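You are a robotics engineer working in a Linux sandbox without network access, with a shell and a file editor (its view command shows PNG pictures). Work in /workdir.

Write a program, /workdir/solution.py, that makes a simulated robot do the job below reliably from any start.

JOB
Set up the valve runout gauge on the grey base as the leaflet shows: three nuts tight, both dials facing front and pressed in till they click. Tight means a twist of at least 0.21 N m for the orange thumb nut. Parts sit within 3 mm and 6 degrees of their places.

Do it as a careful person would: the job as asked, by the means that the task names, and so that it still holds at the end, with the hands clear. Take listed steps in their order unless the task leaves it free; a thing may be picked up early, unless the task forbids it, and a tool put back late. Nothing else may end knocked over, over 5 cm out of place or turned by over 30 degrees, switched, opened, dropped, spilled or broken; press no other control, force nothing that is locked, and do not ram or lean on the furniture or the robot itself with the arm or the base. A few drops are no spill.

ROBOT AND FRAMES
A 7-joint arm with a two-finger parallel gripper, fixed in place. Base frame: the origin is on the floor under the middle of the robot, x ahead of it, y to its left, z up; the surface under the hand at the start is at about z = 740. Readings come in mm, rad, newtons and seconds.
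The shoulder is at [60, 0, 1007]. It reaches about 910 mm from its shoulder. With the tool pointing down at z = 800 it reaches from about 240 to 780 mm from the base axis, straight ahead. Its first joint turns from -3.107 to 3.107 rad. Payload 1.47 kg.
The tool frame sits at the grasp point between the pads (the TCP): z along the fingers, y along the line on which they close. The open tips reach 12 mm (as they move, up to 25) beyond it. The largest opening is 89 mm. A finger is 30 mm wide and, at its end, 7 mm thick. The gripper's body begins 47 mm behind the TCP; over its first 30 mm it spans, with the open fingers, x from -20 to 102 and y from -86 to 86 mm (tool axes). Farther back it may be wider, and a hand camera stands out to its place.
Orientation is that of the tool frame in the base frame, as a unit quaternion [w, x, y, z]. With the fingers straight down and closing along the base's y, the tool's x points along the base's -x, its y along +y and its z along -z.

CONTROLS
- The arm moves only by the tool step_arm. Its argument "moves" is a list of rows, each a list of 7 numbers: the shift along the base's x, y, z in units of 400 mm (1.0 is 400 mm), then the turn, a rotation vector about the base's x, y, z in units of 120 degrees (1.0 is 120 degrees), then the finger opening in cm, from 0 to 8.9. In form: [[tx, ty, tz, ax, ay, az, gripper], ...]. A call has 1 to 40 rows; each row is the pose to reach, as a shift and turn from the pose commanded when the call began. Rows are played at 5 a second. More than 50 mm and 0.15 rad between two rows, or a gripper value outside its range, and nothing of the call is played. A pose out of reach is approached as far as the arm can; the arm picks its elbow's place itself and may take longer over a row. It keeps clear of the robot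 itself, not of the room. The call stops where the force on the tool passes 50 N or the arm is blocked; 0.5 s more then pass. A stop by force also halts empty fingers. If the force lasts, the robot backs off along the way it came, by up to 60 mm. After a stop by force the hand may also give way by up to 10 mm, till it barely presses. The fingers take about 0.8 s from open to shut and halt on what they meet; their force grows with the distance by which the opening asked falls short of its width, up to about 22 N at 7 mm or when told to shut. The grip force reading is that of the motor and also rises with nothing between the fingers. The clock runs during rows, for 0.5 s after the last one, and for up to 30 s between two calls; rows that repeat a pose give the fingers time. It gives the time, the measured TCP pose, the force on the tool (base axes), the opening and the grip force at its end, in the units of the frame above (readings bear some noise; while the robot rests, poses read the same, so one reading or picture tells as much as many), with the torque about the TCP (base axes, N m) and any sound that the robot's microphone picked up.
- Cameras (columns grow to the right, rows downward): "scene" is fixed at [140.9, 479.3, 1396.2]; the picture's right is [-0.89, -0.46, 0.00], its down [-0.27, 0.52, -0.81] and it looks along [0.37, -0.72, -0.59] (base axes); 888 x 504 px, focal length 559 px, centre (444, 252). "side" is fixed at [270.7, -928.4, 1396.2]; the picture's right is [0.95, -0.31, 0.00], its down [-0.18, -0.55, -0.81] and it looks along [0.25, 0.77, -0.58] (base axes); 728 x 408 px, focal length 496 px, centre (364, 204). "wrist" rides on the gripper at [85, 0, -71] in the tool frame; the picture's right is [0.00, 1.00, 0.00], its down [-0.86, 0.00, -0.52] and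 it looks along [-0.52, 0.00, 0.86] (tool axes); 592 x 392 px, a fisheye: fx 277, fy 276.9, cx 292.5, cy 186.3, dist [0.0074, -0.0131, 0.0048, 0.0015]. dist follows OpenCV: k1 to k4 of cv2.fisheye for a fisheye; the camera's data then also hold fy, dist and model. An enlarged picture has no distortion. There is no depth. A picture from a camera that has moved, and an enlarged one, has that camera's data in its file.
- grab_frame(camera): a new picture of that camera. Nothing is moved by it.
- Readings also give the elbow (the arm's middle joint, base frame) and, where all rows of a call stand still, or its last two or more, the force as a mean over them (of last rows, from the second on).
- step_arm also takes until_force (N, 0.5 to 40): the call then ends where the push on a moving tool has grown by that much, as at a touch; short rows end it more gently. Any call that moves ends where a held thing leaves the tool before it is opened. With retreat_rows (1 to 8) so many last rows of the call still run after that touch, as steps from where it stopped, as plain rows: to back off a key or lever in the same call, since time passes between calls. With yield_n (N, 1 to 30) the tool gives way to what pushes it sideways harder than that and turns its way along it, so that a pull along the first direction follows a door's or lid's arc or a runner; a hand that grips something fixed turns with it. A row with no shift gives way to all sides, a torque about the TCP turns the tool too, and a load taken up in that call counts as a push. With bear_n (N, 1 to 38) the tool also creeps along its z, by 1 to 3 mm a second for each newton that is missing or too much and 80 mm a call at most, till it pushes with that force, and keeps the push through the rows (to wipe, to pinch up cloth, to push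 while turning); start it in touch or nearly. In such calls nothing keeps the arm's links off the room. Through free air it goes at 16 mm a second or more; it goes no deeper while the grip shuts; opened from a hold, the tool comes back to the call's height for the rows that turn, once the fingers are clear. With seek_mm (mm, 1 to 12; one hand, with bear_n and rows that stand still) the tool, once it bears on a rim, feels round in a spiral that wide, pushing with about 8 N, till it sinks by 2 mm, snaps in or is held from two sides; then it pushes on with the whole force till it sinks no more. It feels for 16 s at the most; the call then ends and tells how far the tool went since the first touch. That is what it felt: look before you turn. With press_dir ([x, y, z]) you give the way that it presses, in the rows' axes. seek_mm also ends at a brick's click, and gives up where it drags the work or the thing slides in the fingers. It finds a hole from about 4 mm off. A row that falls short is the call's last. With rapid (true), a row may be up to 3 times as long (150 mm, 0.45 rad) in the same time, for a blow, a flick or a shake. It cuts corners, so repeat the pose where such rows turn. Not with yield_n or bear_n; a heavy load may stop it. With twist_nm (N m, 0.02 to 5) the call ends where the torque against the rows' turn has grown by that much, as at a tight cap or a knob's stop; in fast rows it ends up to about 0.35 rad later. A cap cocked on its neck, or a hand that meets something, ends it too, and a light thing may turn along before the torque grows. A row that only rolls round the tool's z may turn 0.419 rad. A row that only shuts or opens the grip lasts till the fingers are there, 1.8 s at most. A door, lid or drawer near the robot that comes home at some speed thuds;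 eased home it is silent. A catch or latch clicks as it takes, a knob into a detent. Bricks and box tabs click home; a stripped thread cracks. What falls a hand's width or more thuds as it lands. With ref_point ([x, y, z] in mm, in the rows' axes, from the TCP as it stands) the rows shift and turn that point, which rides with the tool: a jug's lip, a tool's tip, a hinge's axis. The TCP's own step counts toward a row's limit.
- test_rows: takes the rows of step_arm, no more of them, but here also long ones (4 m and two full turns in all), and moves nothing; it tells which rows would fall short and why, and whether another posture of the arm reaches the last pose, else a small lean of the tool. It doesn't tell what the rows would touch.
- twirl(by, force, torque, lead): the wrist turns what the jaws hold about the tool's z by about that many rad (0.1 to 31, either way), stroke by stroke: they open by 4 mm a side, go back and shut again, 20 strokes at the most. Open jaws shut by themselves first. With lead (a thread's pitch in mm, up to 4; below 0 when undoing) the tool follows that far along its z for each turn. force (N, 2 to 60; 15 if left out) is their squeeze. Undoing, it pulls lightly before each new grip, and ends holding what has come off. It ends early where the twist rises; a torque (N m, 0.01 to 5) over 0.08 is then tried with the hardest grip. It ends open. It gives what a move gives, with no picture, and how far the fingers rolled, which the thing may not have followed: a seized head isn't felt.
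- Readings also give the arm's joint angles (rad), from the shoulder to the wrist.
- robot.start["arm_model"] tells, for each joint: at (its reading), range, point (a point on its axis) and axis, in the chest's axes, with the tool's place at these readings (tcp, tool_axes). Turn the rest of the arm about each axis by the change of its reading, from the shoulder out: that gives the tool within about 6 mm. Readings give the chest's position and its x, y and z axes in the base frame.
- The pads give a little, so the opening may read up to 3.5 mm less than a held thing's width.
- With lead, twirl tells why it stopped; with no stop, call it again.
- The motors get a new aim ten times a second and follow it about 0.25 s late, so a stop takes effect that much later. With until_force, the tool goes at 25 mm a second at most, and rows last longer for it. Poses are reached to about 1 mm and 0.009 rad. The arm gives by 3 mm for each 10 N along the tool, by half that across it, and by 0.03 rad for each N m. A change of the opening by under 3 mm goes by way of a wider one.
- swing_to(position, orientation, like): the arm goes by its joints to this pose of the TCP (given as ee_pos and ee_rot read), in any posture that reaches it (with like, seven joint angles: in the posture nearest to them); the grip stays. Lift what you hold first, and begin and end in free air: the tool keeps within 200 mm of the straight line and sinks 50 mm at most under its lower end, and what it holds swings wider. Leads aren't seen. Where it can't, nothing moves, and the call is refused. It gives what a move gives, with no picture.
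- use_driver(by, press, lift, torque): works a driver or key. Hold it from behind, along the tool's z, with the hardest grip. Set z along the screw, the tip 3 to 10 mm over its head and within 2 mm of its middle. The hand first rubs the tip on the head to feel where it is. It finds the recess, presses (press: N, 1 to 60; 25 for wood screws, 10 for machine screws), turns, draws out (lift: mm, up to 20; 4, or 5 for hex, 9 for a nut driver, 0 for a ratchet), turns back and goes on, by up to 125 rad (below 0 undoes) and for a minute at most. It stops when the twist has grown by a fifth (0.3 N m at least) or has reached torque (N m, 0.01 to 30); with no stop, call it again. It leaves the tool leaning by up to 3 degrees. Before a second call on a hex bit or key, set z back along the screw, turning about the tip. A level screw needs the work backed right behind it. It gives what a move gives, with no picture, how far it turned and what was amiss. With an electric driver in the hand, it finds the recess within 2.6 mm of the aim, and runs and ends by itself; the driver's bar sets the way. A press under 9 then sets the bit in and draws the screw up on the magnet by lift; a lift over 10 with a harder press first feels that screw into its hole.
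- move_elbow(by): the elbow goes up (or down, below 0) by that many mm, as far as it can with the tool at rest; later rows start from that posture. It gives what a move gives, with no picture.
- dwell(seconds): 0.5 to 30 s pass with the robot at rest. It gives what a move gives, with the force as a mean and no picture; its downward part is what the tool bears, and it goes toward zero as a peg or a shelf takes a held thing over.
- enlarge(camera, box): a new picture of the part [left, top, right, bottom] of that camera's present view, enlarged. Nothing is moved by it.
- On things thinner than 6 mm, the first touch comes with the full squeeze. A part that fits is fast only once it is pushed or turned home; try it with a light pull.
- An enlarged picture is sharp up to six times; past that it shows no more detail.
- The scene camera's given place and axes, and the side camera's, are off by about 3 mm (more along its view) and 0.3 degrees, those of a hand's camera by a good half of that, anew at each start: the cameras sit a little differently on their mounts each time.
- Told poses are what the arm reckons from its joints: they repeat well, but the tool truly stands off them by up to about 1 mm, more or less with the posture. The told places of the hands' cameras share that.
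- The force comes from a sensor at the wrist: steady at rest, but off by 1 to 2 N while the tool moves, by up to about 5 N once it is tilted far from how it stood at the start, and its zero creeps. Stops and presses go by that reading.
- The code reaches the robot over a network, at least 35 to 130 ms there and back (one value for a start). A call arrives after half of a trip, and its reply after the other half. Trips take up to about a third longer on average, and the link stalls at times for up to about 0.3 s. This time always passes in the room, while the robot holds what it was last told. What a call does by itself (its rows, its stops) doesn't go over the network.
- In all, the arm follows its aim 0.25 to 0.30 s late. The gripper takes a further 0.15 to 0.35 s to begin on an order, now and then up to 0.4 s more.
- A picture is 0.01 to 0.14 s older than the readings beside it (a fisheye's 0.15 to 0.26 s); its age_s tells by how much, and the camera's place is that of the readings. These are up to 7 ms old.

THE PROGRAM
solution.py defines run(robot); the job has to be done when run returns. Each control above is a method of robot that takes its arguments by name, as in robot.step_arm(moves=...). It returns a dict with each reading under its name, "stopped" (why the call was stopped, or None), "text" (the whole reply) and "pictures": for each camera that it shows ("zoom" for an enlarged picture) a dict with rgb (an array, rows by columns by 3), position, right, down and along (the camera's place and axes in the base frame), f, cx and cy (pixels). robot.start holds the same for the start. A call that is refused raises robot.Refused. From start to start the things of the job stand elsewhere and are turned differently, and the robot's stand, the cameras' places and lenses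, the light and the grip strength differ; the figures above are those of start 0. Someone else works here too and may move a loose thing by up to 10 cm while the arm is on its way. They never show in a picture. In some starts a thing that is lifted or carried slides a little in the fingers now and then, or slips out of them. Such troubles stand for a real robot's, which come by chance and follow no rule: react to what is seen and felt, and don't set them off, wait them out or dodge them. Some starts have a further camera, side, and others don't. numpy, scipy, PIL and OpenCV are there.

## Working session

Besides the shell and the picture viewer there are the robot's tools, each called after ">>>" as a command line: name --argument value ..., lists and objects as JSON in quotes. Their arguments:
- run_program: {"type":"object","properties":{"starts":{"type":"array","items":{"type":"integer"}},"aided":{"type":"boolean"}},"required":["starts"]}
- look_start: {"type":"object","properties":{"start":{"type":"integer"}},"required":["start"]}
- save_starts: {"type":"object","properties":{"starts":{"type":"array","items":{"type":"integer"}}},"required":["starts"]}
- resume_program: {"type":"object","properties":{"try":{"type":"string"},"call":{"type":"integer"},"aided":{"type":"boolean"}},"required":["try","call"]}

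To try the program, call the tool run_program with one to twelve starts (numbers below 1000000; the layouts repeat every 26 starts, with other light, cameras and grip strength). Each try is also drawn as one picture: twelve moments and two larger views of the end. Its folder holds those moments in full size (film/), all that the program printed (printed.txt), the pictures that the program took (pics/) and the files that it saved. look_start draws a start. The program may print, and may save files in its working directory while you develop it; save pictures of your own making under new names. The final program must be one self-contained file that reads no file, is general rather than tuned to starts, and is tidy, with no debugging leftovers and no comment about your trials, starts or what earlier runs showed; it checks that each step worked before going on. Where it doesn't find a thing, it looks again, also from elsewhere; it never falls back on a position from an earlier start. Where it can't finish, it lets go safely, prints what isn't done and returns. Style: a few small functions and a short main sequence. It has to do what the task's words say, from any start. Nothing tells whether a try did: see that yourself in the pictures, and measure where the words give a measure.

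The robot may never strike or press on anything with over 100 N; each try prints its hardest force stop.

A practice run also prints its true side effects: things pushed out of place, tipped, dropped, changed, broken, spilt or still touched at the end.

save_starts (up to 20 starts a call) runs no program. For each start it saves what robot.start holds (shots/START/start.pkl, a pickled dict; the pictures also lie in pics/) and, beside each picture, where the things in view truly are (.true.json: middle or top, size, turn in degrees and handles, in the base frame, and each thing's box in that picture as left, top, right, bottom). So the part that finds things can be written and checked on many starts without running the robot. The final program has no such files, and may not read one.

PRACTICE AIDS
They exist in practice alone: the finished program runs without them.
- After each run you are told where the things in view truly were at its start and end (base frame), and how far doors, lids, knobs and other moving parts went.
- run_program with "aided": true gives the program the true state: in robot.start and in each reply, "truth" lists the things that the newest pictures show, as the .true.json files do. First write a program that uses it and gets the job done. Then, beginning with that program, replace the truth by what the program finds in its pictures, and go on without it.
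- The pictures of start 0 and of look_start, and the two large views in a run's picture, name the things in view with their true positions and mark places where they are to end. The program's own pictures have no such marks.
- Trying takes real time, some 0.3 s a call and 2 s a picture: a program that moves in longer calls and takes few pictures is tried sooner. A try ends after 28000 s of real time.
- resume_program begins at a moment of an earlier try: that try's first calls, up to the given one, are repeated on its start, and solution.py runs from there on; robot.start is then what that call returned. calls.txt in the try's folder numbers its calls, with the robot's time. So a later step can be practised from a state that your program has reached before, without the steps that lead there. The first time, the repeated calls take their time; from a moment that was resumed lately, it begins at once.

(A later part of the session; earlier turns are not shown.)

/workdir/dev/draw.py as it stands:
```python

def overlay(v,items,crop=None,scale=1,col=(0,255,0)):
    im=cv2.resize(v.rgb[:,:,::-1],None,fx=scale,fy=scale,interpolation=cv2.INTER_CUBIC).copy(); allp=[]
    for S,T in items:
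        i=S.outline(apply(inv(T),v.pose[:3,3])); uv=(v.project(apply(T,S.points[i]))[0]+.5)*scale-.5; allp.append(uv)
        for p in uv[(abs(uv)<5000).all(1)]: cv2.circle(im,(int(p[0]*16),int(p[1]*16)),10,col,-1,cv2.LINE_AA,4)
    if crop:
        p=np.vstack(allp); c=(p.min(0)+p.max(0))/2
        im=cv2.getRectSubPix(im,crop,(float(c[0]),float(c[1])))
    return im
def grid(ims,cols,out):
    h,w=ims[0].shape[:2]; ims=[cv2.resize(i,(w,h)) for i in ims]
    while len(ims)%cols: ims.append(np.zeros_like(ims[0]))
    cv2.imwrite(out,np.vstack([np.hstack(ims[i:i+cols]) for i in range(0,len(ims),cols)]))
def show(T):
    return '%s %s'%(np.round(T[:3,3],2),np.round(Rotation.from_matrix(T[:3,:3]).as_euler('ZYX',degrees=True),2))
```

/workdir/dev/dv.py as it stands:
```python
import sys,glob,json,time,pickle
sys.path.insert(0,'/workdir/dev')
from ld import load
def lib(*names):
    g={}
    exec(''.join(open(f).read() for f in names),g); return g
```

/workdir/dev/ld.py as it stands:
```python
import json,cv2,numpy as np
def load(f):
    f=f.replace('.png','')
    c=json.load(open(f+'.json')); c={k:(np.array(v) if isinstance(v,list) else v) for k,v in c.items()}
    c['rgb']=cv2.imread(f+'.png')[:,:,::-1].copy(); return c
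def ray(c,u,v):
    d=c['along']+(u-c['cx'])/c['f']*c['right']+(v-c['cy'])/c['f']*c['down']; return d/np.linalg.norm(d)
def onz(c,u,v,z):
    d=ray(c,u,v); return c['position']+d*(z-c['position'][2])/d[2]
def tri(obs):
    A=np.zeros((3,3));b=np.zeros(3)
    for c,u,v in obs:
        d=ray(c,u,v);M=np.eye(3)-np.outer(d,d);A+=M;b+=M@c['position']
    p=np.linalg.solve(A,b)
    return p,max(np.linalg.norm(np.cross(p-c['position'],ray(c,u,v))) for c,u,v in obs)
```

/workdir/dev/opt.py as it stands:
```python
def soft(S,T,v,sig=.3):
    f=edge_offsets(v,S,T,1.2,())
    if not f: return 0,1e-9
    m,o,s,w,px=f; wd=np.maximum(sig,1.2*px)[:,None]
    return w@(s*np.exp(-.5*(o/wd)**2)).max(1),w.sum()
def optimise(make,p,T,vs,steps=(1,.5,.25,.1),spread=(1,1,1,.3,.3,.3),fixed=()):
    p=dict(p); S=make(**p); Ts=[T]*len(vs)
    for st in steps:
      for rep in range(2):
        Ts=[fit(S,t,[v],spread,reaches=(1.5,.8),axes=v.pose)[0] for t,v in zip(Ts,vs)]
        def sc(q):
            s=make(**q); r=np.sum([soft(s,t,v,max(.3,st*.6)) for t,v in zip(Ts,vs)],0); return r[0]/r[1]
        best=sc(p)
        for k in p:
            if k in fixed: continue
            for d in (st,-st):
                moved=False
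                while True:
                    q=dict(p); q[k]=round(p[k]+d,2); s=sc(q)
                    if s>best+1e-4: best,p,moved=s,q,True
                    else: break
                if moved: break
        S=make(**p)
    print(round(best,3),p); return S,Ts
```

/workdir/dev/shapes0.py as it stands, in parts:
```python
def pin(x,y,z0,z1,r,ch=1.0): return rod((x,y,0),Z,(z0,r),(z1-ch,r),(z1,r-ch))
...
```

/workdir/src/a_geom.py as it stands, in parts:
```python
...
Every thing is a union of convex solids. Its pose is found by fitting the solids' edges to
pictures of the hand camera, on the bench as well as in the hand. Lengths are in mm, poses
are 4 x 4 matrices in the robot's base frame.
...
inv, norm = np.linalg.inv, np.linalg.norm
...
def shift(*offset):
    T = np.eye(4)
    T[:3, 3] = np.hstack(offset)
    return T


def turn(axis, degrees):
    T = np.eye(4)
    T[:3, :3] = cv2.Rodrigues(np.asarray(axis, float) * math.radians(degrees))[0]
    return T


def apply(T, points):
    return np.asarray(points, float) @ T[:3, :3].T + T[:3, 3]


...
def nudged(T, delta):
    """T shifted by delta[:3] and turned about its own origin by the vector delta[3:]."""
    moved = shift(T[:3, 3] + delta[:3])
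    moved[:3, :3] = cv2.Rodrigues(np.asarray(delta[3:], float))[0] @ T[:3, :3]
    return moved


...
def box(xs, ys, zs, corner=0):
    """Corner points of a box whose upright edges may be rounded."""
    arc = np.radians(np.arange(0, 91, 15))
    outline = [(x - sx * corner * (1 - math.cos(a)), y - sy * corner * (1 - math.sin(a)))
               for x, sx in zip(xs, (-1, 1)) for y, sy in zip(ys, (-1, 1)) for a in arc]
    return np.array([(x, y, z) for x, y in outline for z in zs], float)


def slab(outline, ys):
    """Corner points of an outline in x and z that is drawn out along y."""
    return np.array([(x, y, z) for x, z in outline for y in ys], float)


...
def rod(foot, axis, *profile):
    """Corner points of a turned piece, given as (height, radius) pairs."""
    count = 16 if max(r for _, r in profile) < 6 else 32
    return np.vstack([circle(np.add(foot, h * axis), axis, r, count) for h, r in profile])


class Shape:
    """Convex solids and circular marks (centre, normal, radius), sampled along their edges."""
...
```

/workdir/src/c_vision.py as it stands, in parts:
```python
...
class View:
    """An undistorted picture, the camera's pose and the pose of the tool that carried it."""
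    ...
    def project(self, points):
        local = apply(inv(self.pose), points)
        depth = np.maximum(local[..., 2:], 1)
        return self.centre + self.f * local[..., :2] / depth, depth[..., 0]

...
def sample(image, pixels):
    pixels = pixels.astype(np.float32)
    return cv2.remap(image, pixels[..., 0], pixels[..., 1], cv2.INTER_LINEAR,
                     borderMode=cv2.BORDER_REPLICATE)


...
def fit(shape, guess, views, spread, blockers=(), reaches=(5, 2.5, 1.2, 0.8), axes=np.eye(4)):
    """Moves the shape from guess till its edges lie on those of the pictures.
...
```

View /tmp/b.png

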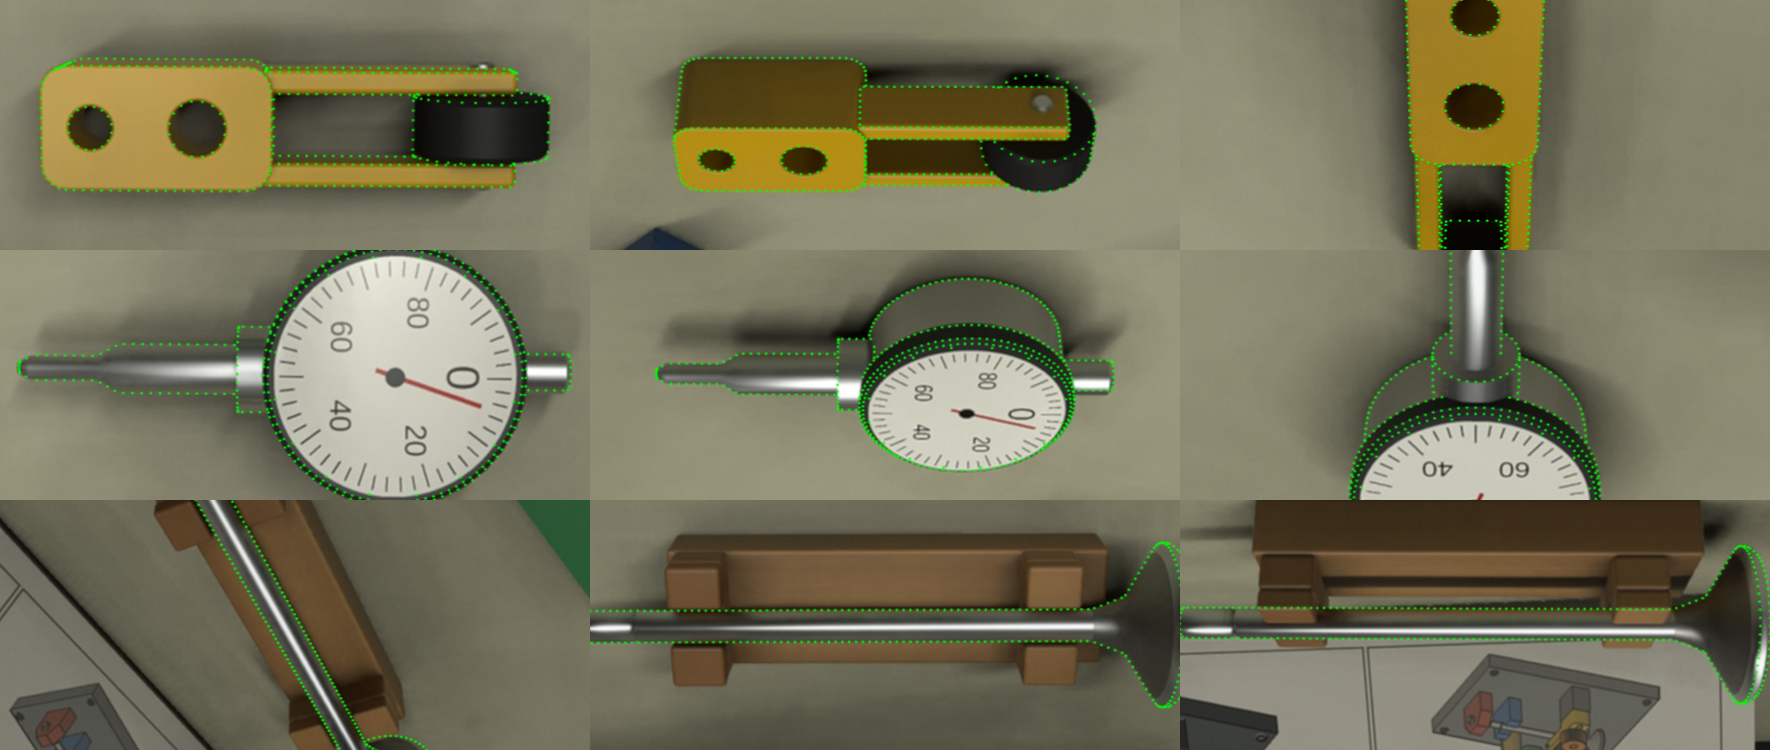

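```bash
cd /workdir; cat > /tmp/t5.py <<'E'
import sys; sys.path.insert(0,'/workdir/dev')
from dv import *
globals().update(lib('src/a_geom.py','src/c_vision.py','dev/shapes0.py','dev/draw.py'))
np.set_printoptions(precision=2,suppress=True)
E=nudged(np.eye(4),np.array([.3,.6,-3.6,0,-.001,0]))
D='/workdir/runs/006_start0/pics/%03d_zoom'
G=[[View(load(D%n),None,E) for n in ns] for ns in ((16,18,19,20,21),(25,27,28,29,30),(34,36,37,38,39),(43,45,46,47,48),(52,54,55,56,57),(61,63,64,65,66),(70,72,73,74,75))]
sol={'plate':box((-77,83),(-134,66),(-16,0),2),'block':box((-70,-38),(-33,-13),(0,30))}
for x in(-15,15):
    for y in (0,-80,-115): sol['p%d,%d'%(x,y)]=pin(x,y,0,12,3)
for a in ((-63,-23,30,44,3),(-46,-23,30,60,4),(48,27,0,92,4),(69,27,0,83,3),(48,-54,0,78,4),(69,-54,0,69,3)): sol[str(a)]=pin(*a)
for x in(-67,73):
    for y in(-124,56): sol['s%d,%d'%(x,y)]=pin(x,y,0,1.5,5,.5)
S=Shape(list(sol.values()),[((0,y,0),Z,4.5) for y in(0,-80,-115)])
T0=shift(677.6,-175.7,756)
for g in G:
    T,s=fit(S,T0,g,(3,3,3,1,1,1),reaches=(3,1.5,.8,.8)); print(show(T),round(s,2))
    for v in g: v.pose=T0@inv(T)@v.pose
vs=[v for g in G for v in g[1:]]
for k,c in sol.items():
    s1=Shape([c],spacing=.7); T3,s=fit(s1,T0,vs,(3,3,3,.001,.001,.001),reaches=(1.5,1,.8,.8))
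    print('    ',k,(inv(T0)@T3)[:3,3],round(s,2))
ims=[overlay(v,[(S,T0)],None,1) for v in (G[0][1],G[0][4],G[3][3],G[3][2],G[4][1],G[1][4])]
grid(ims,3,'/tmp/a.png')
E
python3 /tmp/t5.py
```

```text
[ 677.11 -175.63  754.74] [-0.08  0.14  0.09] 0.9
[ 677.07 -175.65  755.43] [-0.05  0.23  0.17] 0.9
[ 677.11 -175.63  754.6 ] [-0.09  0.28 -0.1 ] 0.9
[ 678.03 -175.64  755.23] [-0.1  -0.38  0.16] 0.78
[ 677.61 -176.95  754.34] [-0.02  0.02 -0.08] 0.77
[ 678.15 -176.45  755.71] [-0.15 -0.33  0.05] 0.87
[ 677.29 -175.96  754.91] [-0.08  0.24  0.02] 0.92
     plate [-0.08  0.05 -0.32] 0.87
     block [ 0.55 -0.1   0.63] 0.77
     p-15,0 [-0.07  0.15  0.55] 0.81
     p-15,-80 [-0.1  -0.14  0.2 ] 0.79
     p-15,-115 [-0.06 -0.32  0.02] 0.78
     p15,0 [0.02 0.2  0.46] 0.83
     p15,-80 [-0.04 -0.09  0.29] 0.82
     p15,-115 [-0.03 -0.23  0.28] 0.79
     (-63, -23, 30, 44, 3) [-0.3   0.04  0.38] 0.83
     (-46, -23, 30, 60, 4) [-0.33  0.1  -0.62] 0.77
     (48, 27, 0, 92, 4) [-0.16 -0.06  0.39] 0.83
     (69, 27, 0, 83, 3) [-0.08 -0.03  0.65] 0.76
     (48, -54, 0, 78, 4) [-0.09 -0.05 -0.08] 0.81
     (69, -54, 0, 69, 3) [ 0.02 -0.01  0.42] 0.8
     s-67,-124 [-0.41 -0.6   0.23] 0.8
     s-67,56 [-0.22  0.08  1.04] 0.85
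     s73,-124 [ 0.12 -0.22  1.08] 0.88
     s73,56 [0.19 0.3  0.94] 0.82
```

View /tmp/a.png

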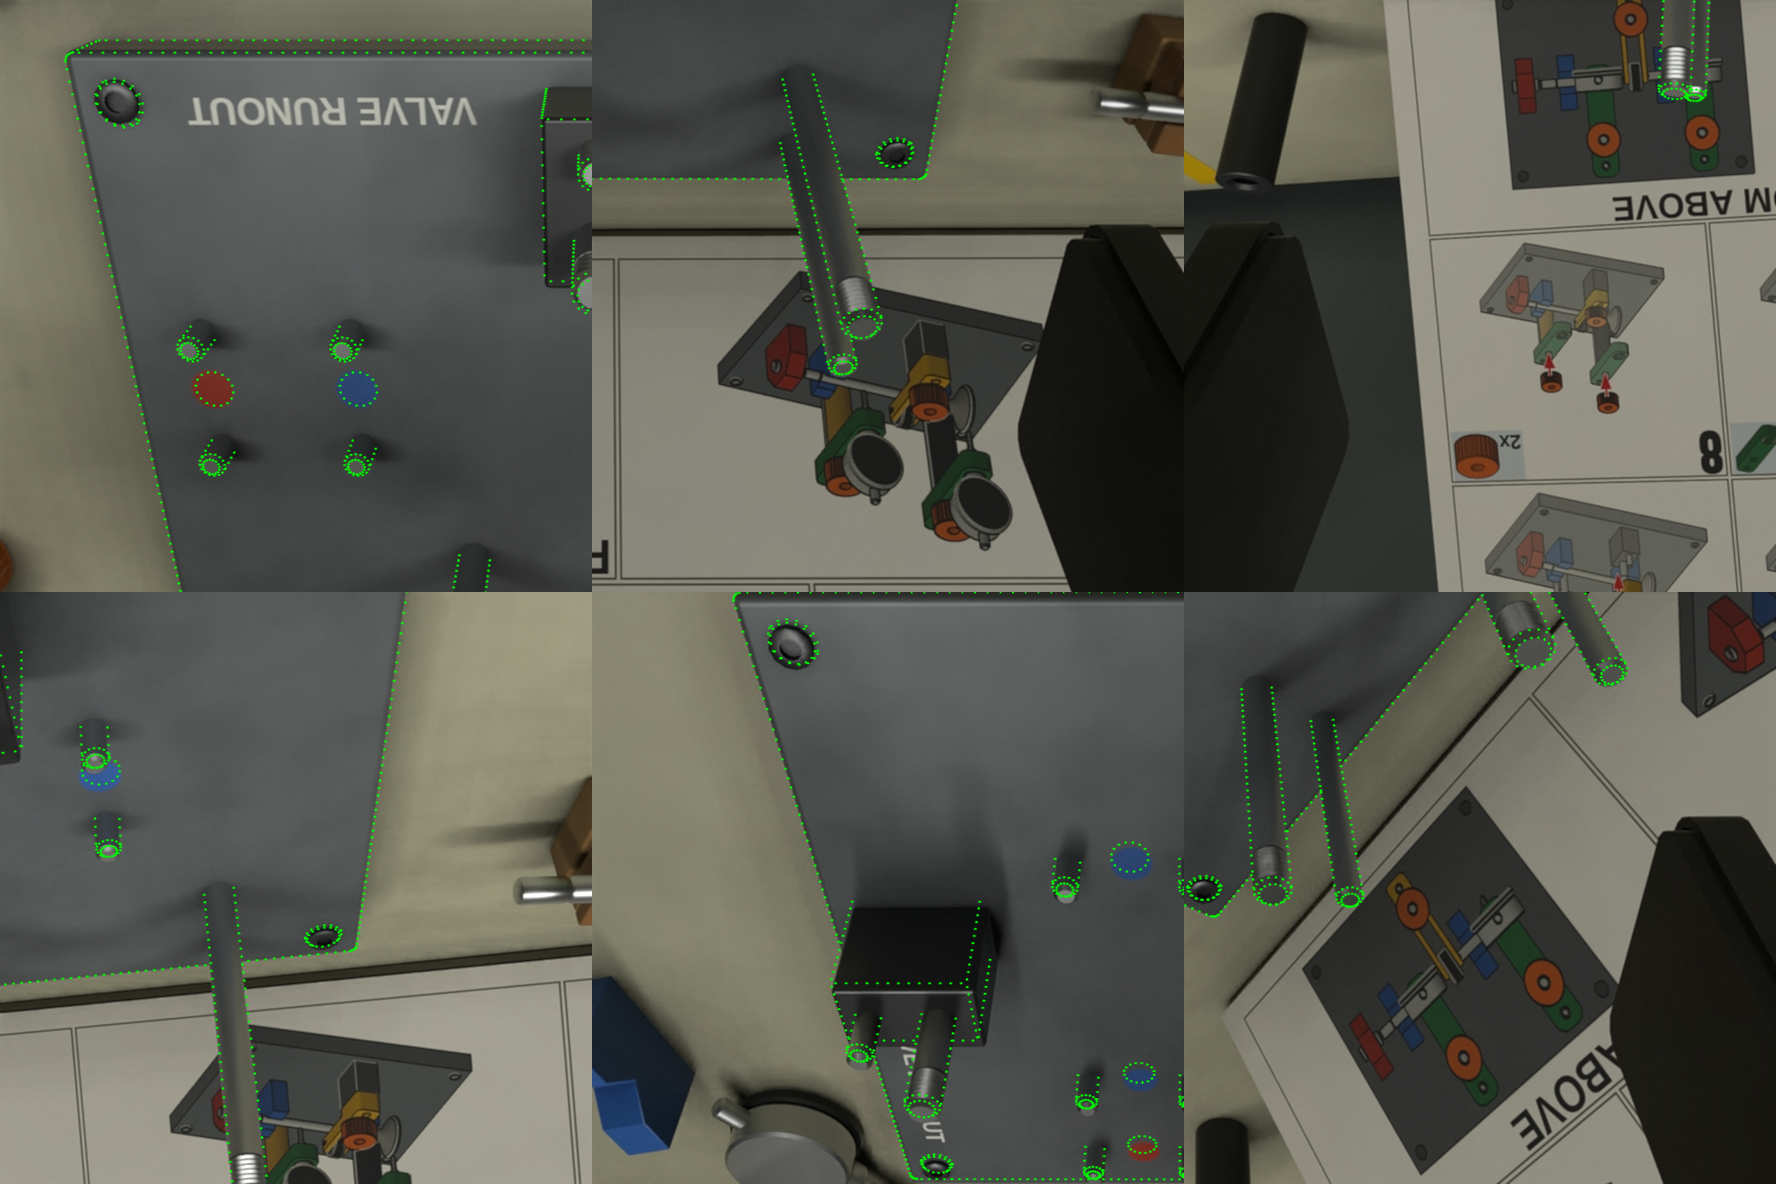

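```bash
cd /workdir; cat > /tmp/t6.py <<'E'
exec(open('/tmp/t5.py').read().split('sol={')[0]); exec(open('dev/opt.py').read())
def plate(x0=-77,x1=83,y0=-134,y1=66,t=16,f=1.5):
    return np.vstack([box((x0+i,x1-i),(y0+i,y1-i),(-d,-t+d),f-i+.01) for i,d in ((0,f),(.134*f,.5*f),(.5*f,.134*f),(f,0))])
def blk(x0=-70,x1=-38,y0=-33,y1=-13,h=30): return box((x0,x1),(y0,y1),(0,h))
def pins(h=12,ch=1,r=3): return [pin(x,y,0,h,r,ch) for x in(-15,15) for y in (0,-80,-115)]
def studs(a=44,b=60,c=92,d=83,ch=1,c2=1,yl=27,yr=-54,yb=-23,xs=48,xb=-46): return [pin(xb-17,yb,30,a,3,ch),pin(xb,yb,30,b,4,c2),pin(xs,yl,0,c,4,c2),pin(xs+21,yl,0,d,3,ch),pin(xs,yr,0,c-14,4,c2),pin(xs+21,yr,0,d-14,3,ch)]
def screws(r=5,h=1.5,ch=.5,x0=-67,x1=73,y0=-124,y1=56): return [pin(x,y,0,h,r,ch) for x in(x0,x1) for y in(y0,y1)]
def dots(r=4.5,z=0): return [((0,y,z),Z,r) for y in(0,-80,-115)]
dfl=lambda f:dict(zip(f.__code__.co_varnames,f.__defaults__))
P={f.__name__:dfl(f) for f in(plate,blk,pins,studs,screws,dots)}
T0=shift(677.3,-175.7,755.3)
def score(s,vs,sig): 
    r=np.sum([soft(s,T0,v,sig) for v in vs],0); return r[0]/r[1]
mkr={'plate':lambda **p:Shape([plate(**p)],(),4),'blk':lambda **p:Shape([blk(**p)],(),1.5),'pins':lambda **p:Shape(pins(**p),(),2),'studs':lambda **p:Shape(studs(**p),(),6),'screws':lambda **p:Shape(screws(**p),(),2),'dots':lambda **p:Shape([box((-1,1),(30,31),(-5,-4))],dots(**p))}
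for it,st in enumerate((.5,.5,.25,.15)):
    S=Shape([plate(**P['plate']),blk(**P['blk'])]+pins(**P['pins'])+studs(**P['studs'])+screws(**P['screws']),dots(**P['dots']))
    S.weights[(abs(S.points[:,0]-3)>77)|(abs(S.points[:,1]+34)>97)]*=.15
    for g in G:
        c=[fit(S,nudged(T0,np.r_[d,0,0,0]),g,(3,3,3,.3,.3,.3),reaches=(3,1.5,.8,.8)) for d in ([np.zeros(3)]+([] if it else list(np.eye(3)*1.5)+list(np.eye(3)*-1.5)))]
        T,s=max(c,key=lambda c:c[1])
        for v in g: v.pose=T0@inv(T)@v.pose
        if it==3: print(show(g[0].told@E@inv(g[0].pose)@T0),round(s,2))
    vs=[v for g in G for v in g[1:]]
    for n,p in P.items():
        best=score(mkr[n](**p),vs,max(.3,st))
        for k in p:
            for d in (st,-st):
                moved=False
                while True:
                    q=dict(p); q[k]=round(p[k]+d,2)
                    if k in('ch','c2','f') and q[k]<.1: break
                    s=score(mkr[n](**q),vs,max(.3,st))
                    if s>best+1e-4: best,moved=s,True; p.update(q)
                    else: break
                if moved: break
        if it==3: print(n,round(best,2),p)
ims=[overlay(v,[(S,T0)],None,1) for v in (G[3][2],G[4][1],G[3][1])]
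grid(ims,3,'/tmp/a.png')
E
time python3 /tmp/t6.py
```

```text
[ 676.81 -175.56  755.86] [-0.09  0.07  0.08] 0.93
[ 676.98 -175.32  756.33] [-0.07 -0.01  0.06] 0.95
[ 677.02 -175.78  755.56] [-0.05  0.02  0.06] 0.93
[ 675.87 -175.46  756.26] [-0.19  0.28  0.04] 0.83
[ 677.3  -175.7   755.66] [-0.01  0.03 -0.17] 0.79
[ 678.21 -175.93  756.59] [-0.1  -0.25  0.06] 0.92
[ 677.18 -175.89  755.96] [-0.07  0.05 -0.  ] 0.95
plate 0.62 {'x0': -77, 'x1': 82.85, 'y0': -134, 'y1': 66, 't': 16.9, 'f': 1.75}
blk 0.56 {'x0': -69.95, 'x1': -36.25, 'y0': -32.4, 'y1': -13.5, 'h': 29.85}
pins 0.49 {'h': 12, 'ch': 1, 'r': 3}
studs 0.49 {'a': 44, 'b': 58.9, 'c': 91.35, 'd': 82.75, 'ch': 1, 'c2': 1, 'yl': 26.75, 'yr': -54, 'yb': -23, 'xs': 47.85, 'xb': -46.15}
screws 0.63 {'r': 4.5, 'h': 2.1, 'ch': 0.1, 'x0': -67.15, 'x1': 72.9, 'y0': -124, 'y1': 56}
dots 0.51 {'r': 5.0, 'z': 0.4}
real	0m33.220s
user	0m50.697s
sys	0m0.261s
```

View /tmp/a.png

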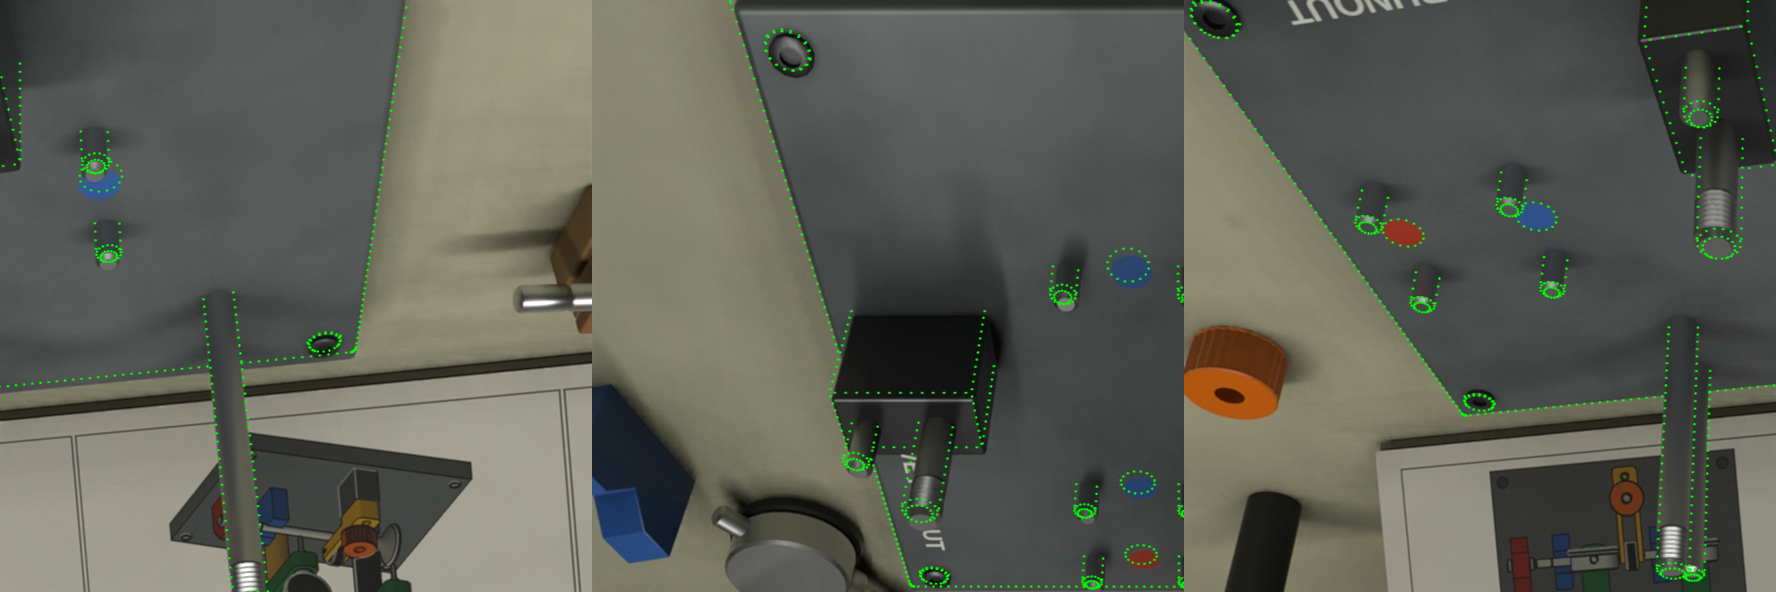

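```bash
cd /workdir; cat > /tmp/t7.py <<'E'
exec(open('/tmp/t6.py').read().split('dfl=')[0])
S=Shape([plate(t=16,f=1.75),blk(x1=-36,y0=-32.5,y1=-13.5)]+pins()+studs(b=59.5)+screws(4.5,2,.2),dots(5,.3))
T0=shift(677.3,-175.7,756)
for g in G:
    for v in g:
        c=[fit(S,nudged(T0,np.r_[d,0,0,0]),[v],(3,3,3,.1,.1,.1),reaches=(3,1.5,.8,.8)) for d in ([np.zeros(3)]+list(np.eye(3)*1.5)+list(np.eye(3)*-1.5))]
        T,s=max(c,key=lambda c:c[1])
        print(v.told[:3,3],np.round(v.told[:3,2]*1000,1),v.f,v.centre,v.size,'|',v.pose[:3,:3].T@(T[:3,3]-T0[:3,3]),round(s,2))
    print()
E
python3 /tmp/t7.py | sed -n '1,6p;19,30p'
```

```text
[ 559.8 -199.8 1004.1] [ 520.7    2.3 -853.7] 621.3 [296.8 297.5] [592 592] | [ 0.1  -0.39  0.07] 0.95
[ 559.5 -200.1 1010.9] [ 514.3   -1.5 -857.6] 1167.7 [584.7 518.6] [592 592] | [-0.06 -1.03  0.38] 0.97
[ 559.5 -200.  1010.9] [ 514.2   -1.4 -857.7] 1171.0 [ 10.4 518.9] [592 592] | [ 0.07 -0.46 -0.23] 0.97
[ 559.5 -200.  1010.8] [ 514.1   -1.3 -857.7] 1158.0 [584.8  37.4] [592 592] | [ 0.05 -0.7   0.45] 0.96
[ 559.5 -200.  1010.8] [ 514.    -1.2 -857.8] 1160.2 [10.2 37.2] [592 592] | [-0.3  -0.56 -0.52] 0.96

[ 473.3 -161.9  910.7] [ 861.6 -151.  -484.5] 621.3 [296.8 297.5] [592 592] | [ 0.29 -0.63 -0.73] 0.93
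[ 473.7 -162.2  958.3] [ 865.  -149.2 -479. ] 1167.7 [584.7 518.6] [592 592] | [-0.8  -1.33  0.7 ] 0.93
[ 473.6 -162.3  958.4] [ 865.  -149.1 -479.1] 1171.0 [ 10.4 518.9] [592 592] | [-0.11  1.03 -0.02] 0.96
[ 473.6 -162.3  958.4] [ 865.  -149.1 -479.1] 1158.0 [584.8  37.4] [592 592] | [ 0.29 -1.11 -1.44] 0.89
[ 473.7 -162.3  958.4] [ 865.  -149.  -479.1] 1160.2 [10.2 37.2] [592 592] | [-0.15 -0.56 -1.57] 0.95

[689.5   2.4 953.7] [  -1.3 -778.  -628.3] 621.3 [296.8 297.5] [592 592] | [ 0.29 -0.4   0.16] 0.96
[690.3   2.5 976.9] [  -4.2 -779.1 -626.9] 1167.7 [584.7 518.6] [592 592] | [0.84 1.38 0.05] 0.98
[689.9   2.4 976.5] [  -4.9 -779.5 -626.3] 1171.0 [ 10.4 518.9] [592 592] | [-0.34 -0.64  0.45] 0.96
[689.5   2.8 977.3] [  -4.3 -779.8 -626.1] 1158.0 [584.8  37.4] [592 592] | [-0.65 -0.02 -0.64] 0.97
[689.6   2.7 977.4] [  -4.2 -779.7 -626.1] 1160.2 [10.2 37.2] [592 592] | [ 0.09  0.37 -0.5 ] 0.93
```

```bash
cd /workdir
cat > src/b_things.py <<'E'


# ---------------------------------------------------------------- the things of the job

def pin(x, y, bottom, top, radius, bevel=1.0):
    return rod((x, y, 0), Z, (bottom, radius), (top - bevel, radius), (top, radius - bevel))


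def both_halves(outline, ys):
    return [slab([(side * x, z) for x, z in outline], ys) for side in (-1, 1)]


BENCH = 740.0
PLATE = np.vstack([box((-77 + i, 83 - i), (-134 + i, 66 - i), (-d, d - 16), 1.8 - i)
                   for i, d in ((0, 1.75), (0.23, 0.88), (0.88, 0.23), (1.75, 0))])
SHAPES = {
    "base": Shape(
        [PLATE, box((-70, -36), (-32.5, -13.5), (0, 29.7)),
         pin(-63, -23, 29.7, 44, 3), pin(-46, -23, 29.7, 59.5, 4),
         pin(48, 27, 0, 92, 4), pin(69, 27, 0, 83, 3),
         pin(48, -54, 0, 78, 4), pin(69, -54, 0, 69, 3)]
        + [pin(x, y, 0, 12, 3) for x in (-15, 15) for y in (0, -80, -115)]
        + [pin(x, y, 0, 2, 4.5, 0) for x in (-67, 73) for y in (-124, 56)],
        [((0, y, 0.3), Z, 5) for y in (0, -80, -115)]),
    "leaflet": Shape([apply(turn(Y, 25), box((0, 3), (-185, 185), (0, 295)))], spacing=8),
    "holder": Shape([box((-24, 24), (-60, 60), (0, 46), 1.5)],
                    [((0, y, z), Z, r) for y in (-34, 34) for z, r in ((46, 5.6), (45, 4.5))]),
    "rest": Shape([box((-14, 14), (-50, 50), (0, 14), 1)]
                  + [box(xs, ys, (14, 27), 1) for xs in ((-13, -4), (4, 13))
                     for ys in ((-50, -38), (32, 44))]),
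    "vee": Shape(both_halves([(0, 0), (22, 0), (22, 30), (9, 30), (0, 21)], (-7, 7))),
    "stop": Shape([slab([(-22, 0), (22, 0), (22, 24), (10, 38), (-10, 38), (-22, 24)], (-7, 7)),
                   rod((0, 0, 26), Y, (-11.5, 4), (-10.5, 5), (10.5, 5), (11.5, 4))]),
    "valve": Shape([rod((0, 0, 0), Y, (-65, 3.5), (47.5, 3.5)),
                    rod((0, 0, 0), Y, (47.5, 3.5), (55, 6.3)),
                    rod((0, 0, 0), Y, (55, 6.3), (61, 15), (62.6, 18), (63.6, 18), (65, 17))]),
    "roller": Shape([box((-25, 12), (-10, 10), (0, 18), 4.3),
                     box((11, 51), (5.6, 9.1), (6.8, 17)), box((11, 51), (-9.1, -5.6), (6.8, 17)),
                     rod((46, 0, 11), Y, (-4.9, 11), (4.9, 11))],
                    [((x, 0, z), n, r) for x, r in ((0, 4.5), (-17, 3.5))
                     for z, n in ((18, Z), (0, -Z))]),
    "nut": Shape([rod((0, 0, 0), Z, (0, 14), (16, 14))],
                 [((0, 0, 16), Z, 4.2), ((0, 0, 0), -Z, 4.2)]),
    "black": Shape([rod((0, 0, 0), Z, (0, 10), (66, 10))], [((0, 0, 66), Z, 6)]),
    "brass": Shape([rod((0, 0, 0), Z, (0, 10), (52, 10))], [((0, 0, 52), Z, 6)]),
    "arm": Shape([box((-60, 30), (-11, 11), (0, 14), 7)],
                 [((x, 0, z), n, r) for x, r in ((0, 4.5), (21, 3.5)) for z, n in ((14, Z), (0, -Z))]
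                 + [((-48, 0, 14), Z, 8), ((-48, 0, 14), Z, 6), ((-48, 0, 0), -Z, 4.5)]),
    "dial": Shape([rod((0, 0, 0), X, (-9, 20.3), (-8.3, 21), (-5, 21)),
                   rod((0, 0, 0), X, (-5, 19.2), (8.2, 19.2)),
                   rod((0, 0, 0), Z, (-25, 7), (-17, 7)), rod((0, 0, 0), Z, (19, 3), (29, 3)),
                   rod((0, 0, 0), Z, (-48.4, 2), (-44.8, 4), (-25, 4)),
                   rod((0, 0, 0), Z, (-61, 1), (-59, 2), (-48.4, 2))],
                  [((-9, 0, 0), -X, 19.3)]),
}
E
cat > /tmp/t8.py <<'E'
import sys; sys.path.insert(0,'/workdir/dev')
from dv import *
globals().update(lib('src/a_geom.py','src/b_things.py','src/c_vision.py','dev/draw.py'))
np.set_printoptions(precision=1,suppress=True)
ims=[]
for s in range(13):
    d=pickle.load(open(f'shots/{s}/start.pkl','rb'))
    v=View(d['pictures']['scene'],None)
    # ortho view
    xs=np.arange(980,280,-2.);ys=np.arange(600,-600,-2.)
    P=np.stack(np.broadcast_arrays(xs[:,None],ys[None],750.),-1)
    im=sample(v.rgb,v.project(P)[0])[:,:,::-1].copy()
    for y in range(-500,600,100): cv2.putText(im,str(y),(int((600-y)/2),345),0,.3,(0,0,255),1)
    for x in range(300,1000,100): cv2.line(im,(0,(980-x)//2),(600,(980-x)//2),(0,0,255),1)
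    ims.append(im)
grid(ims[:12],3,'/tmp/a.png')
E
python3 /tmp/t8.py
```

```text
(no output)
```

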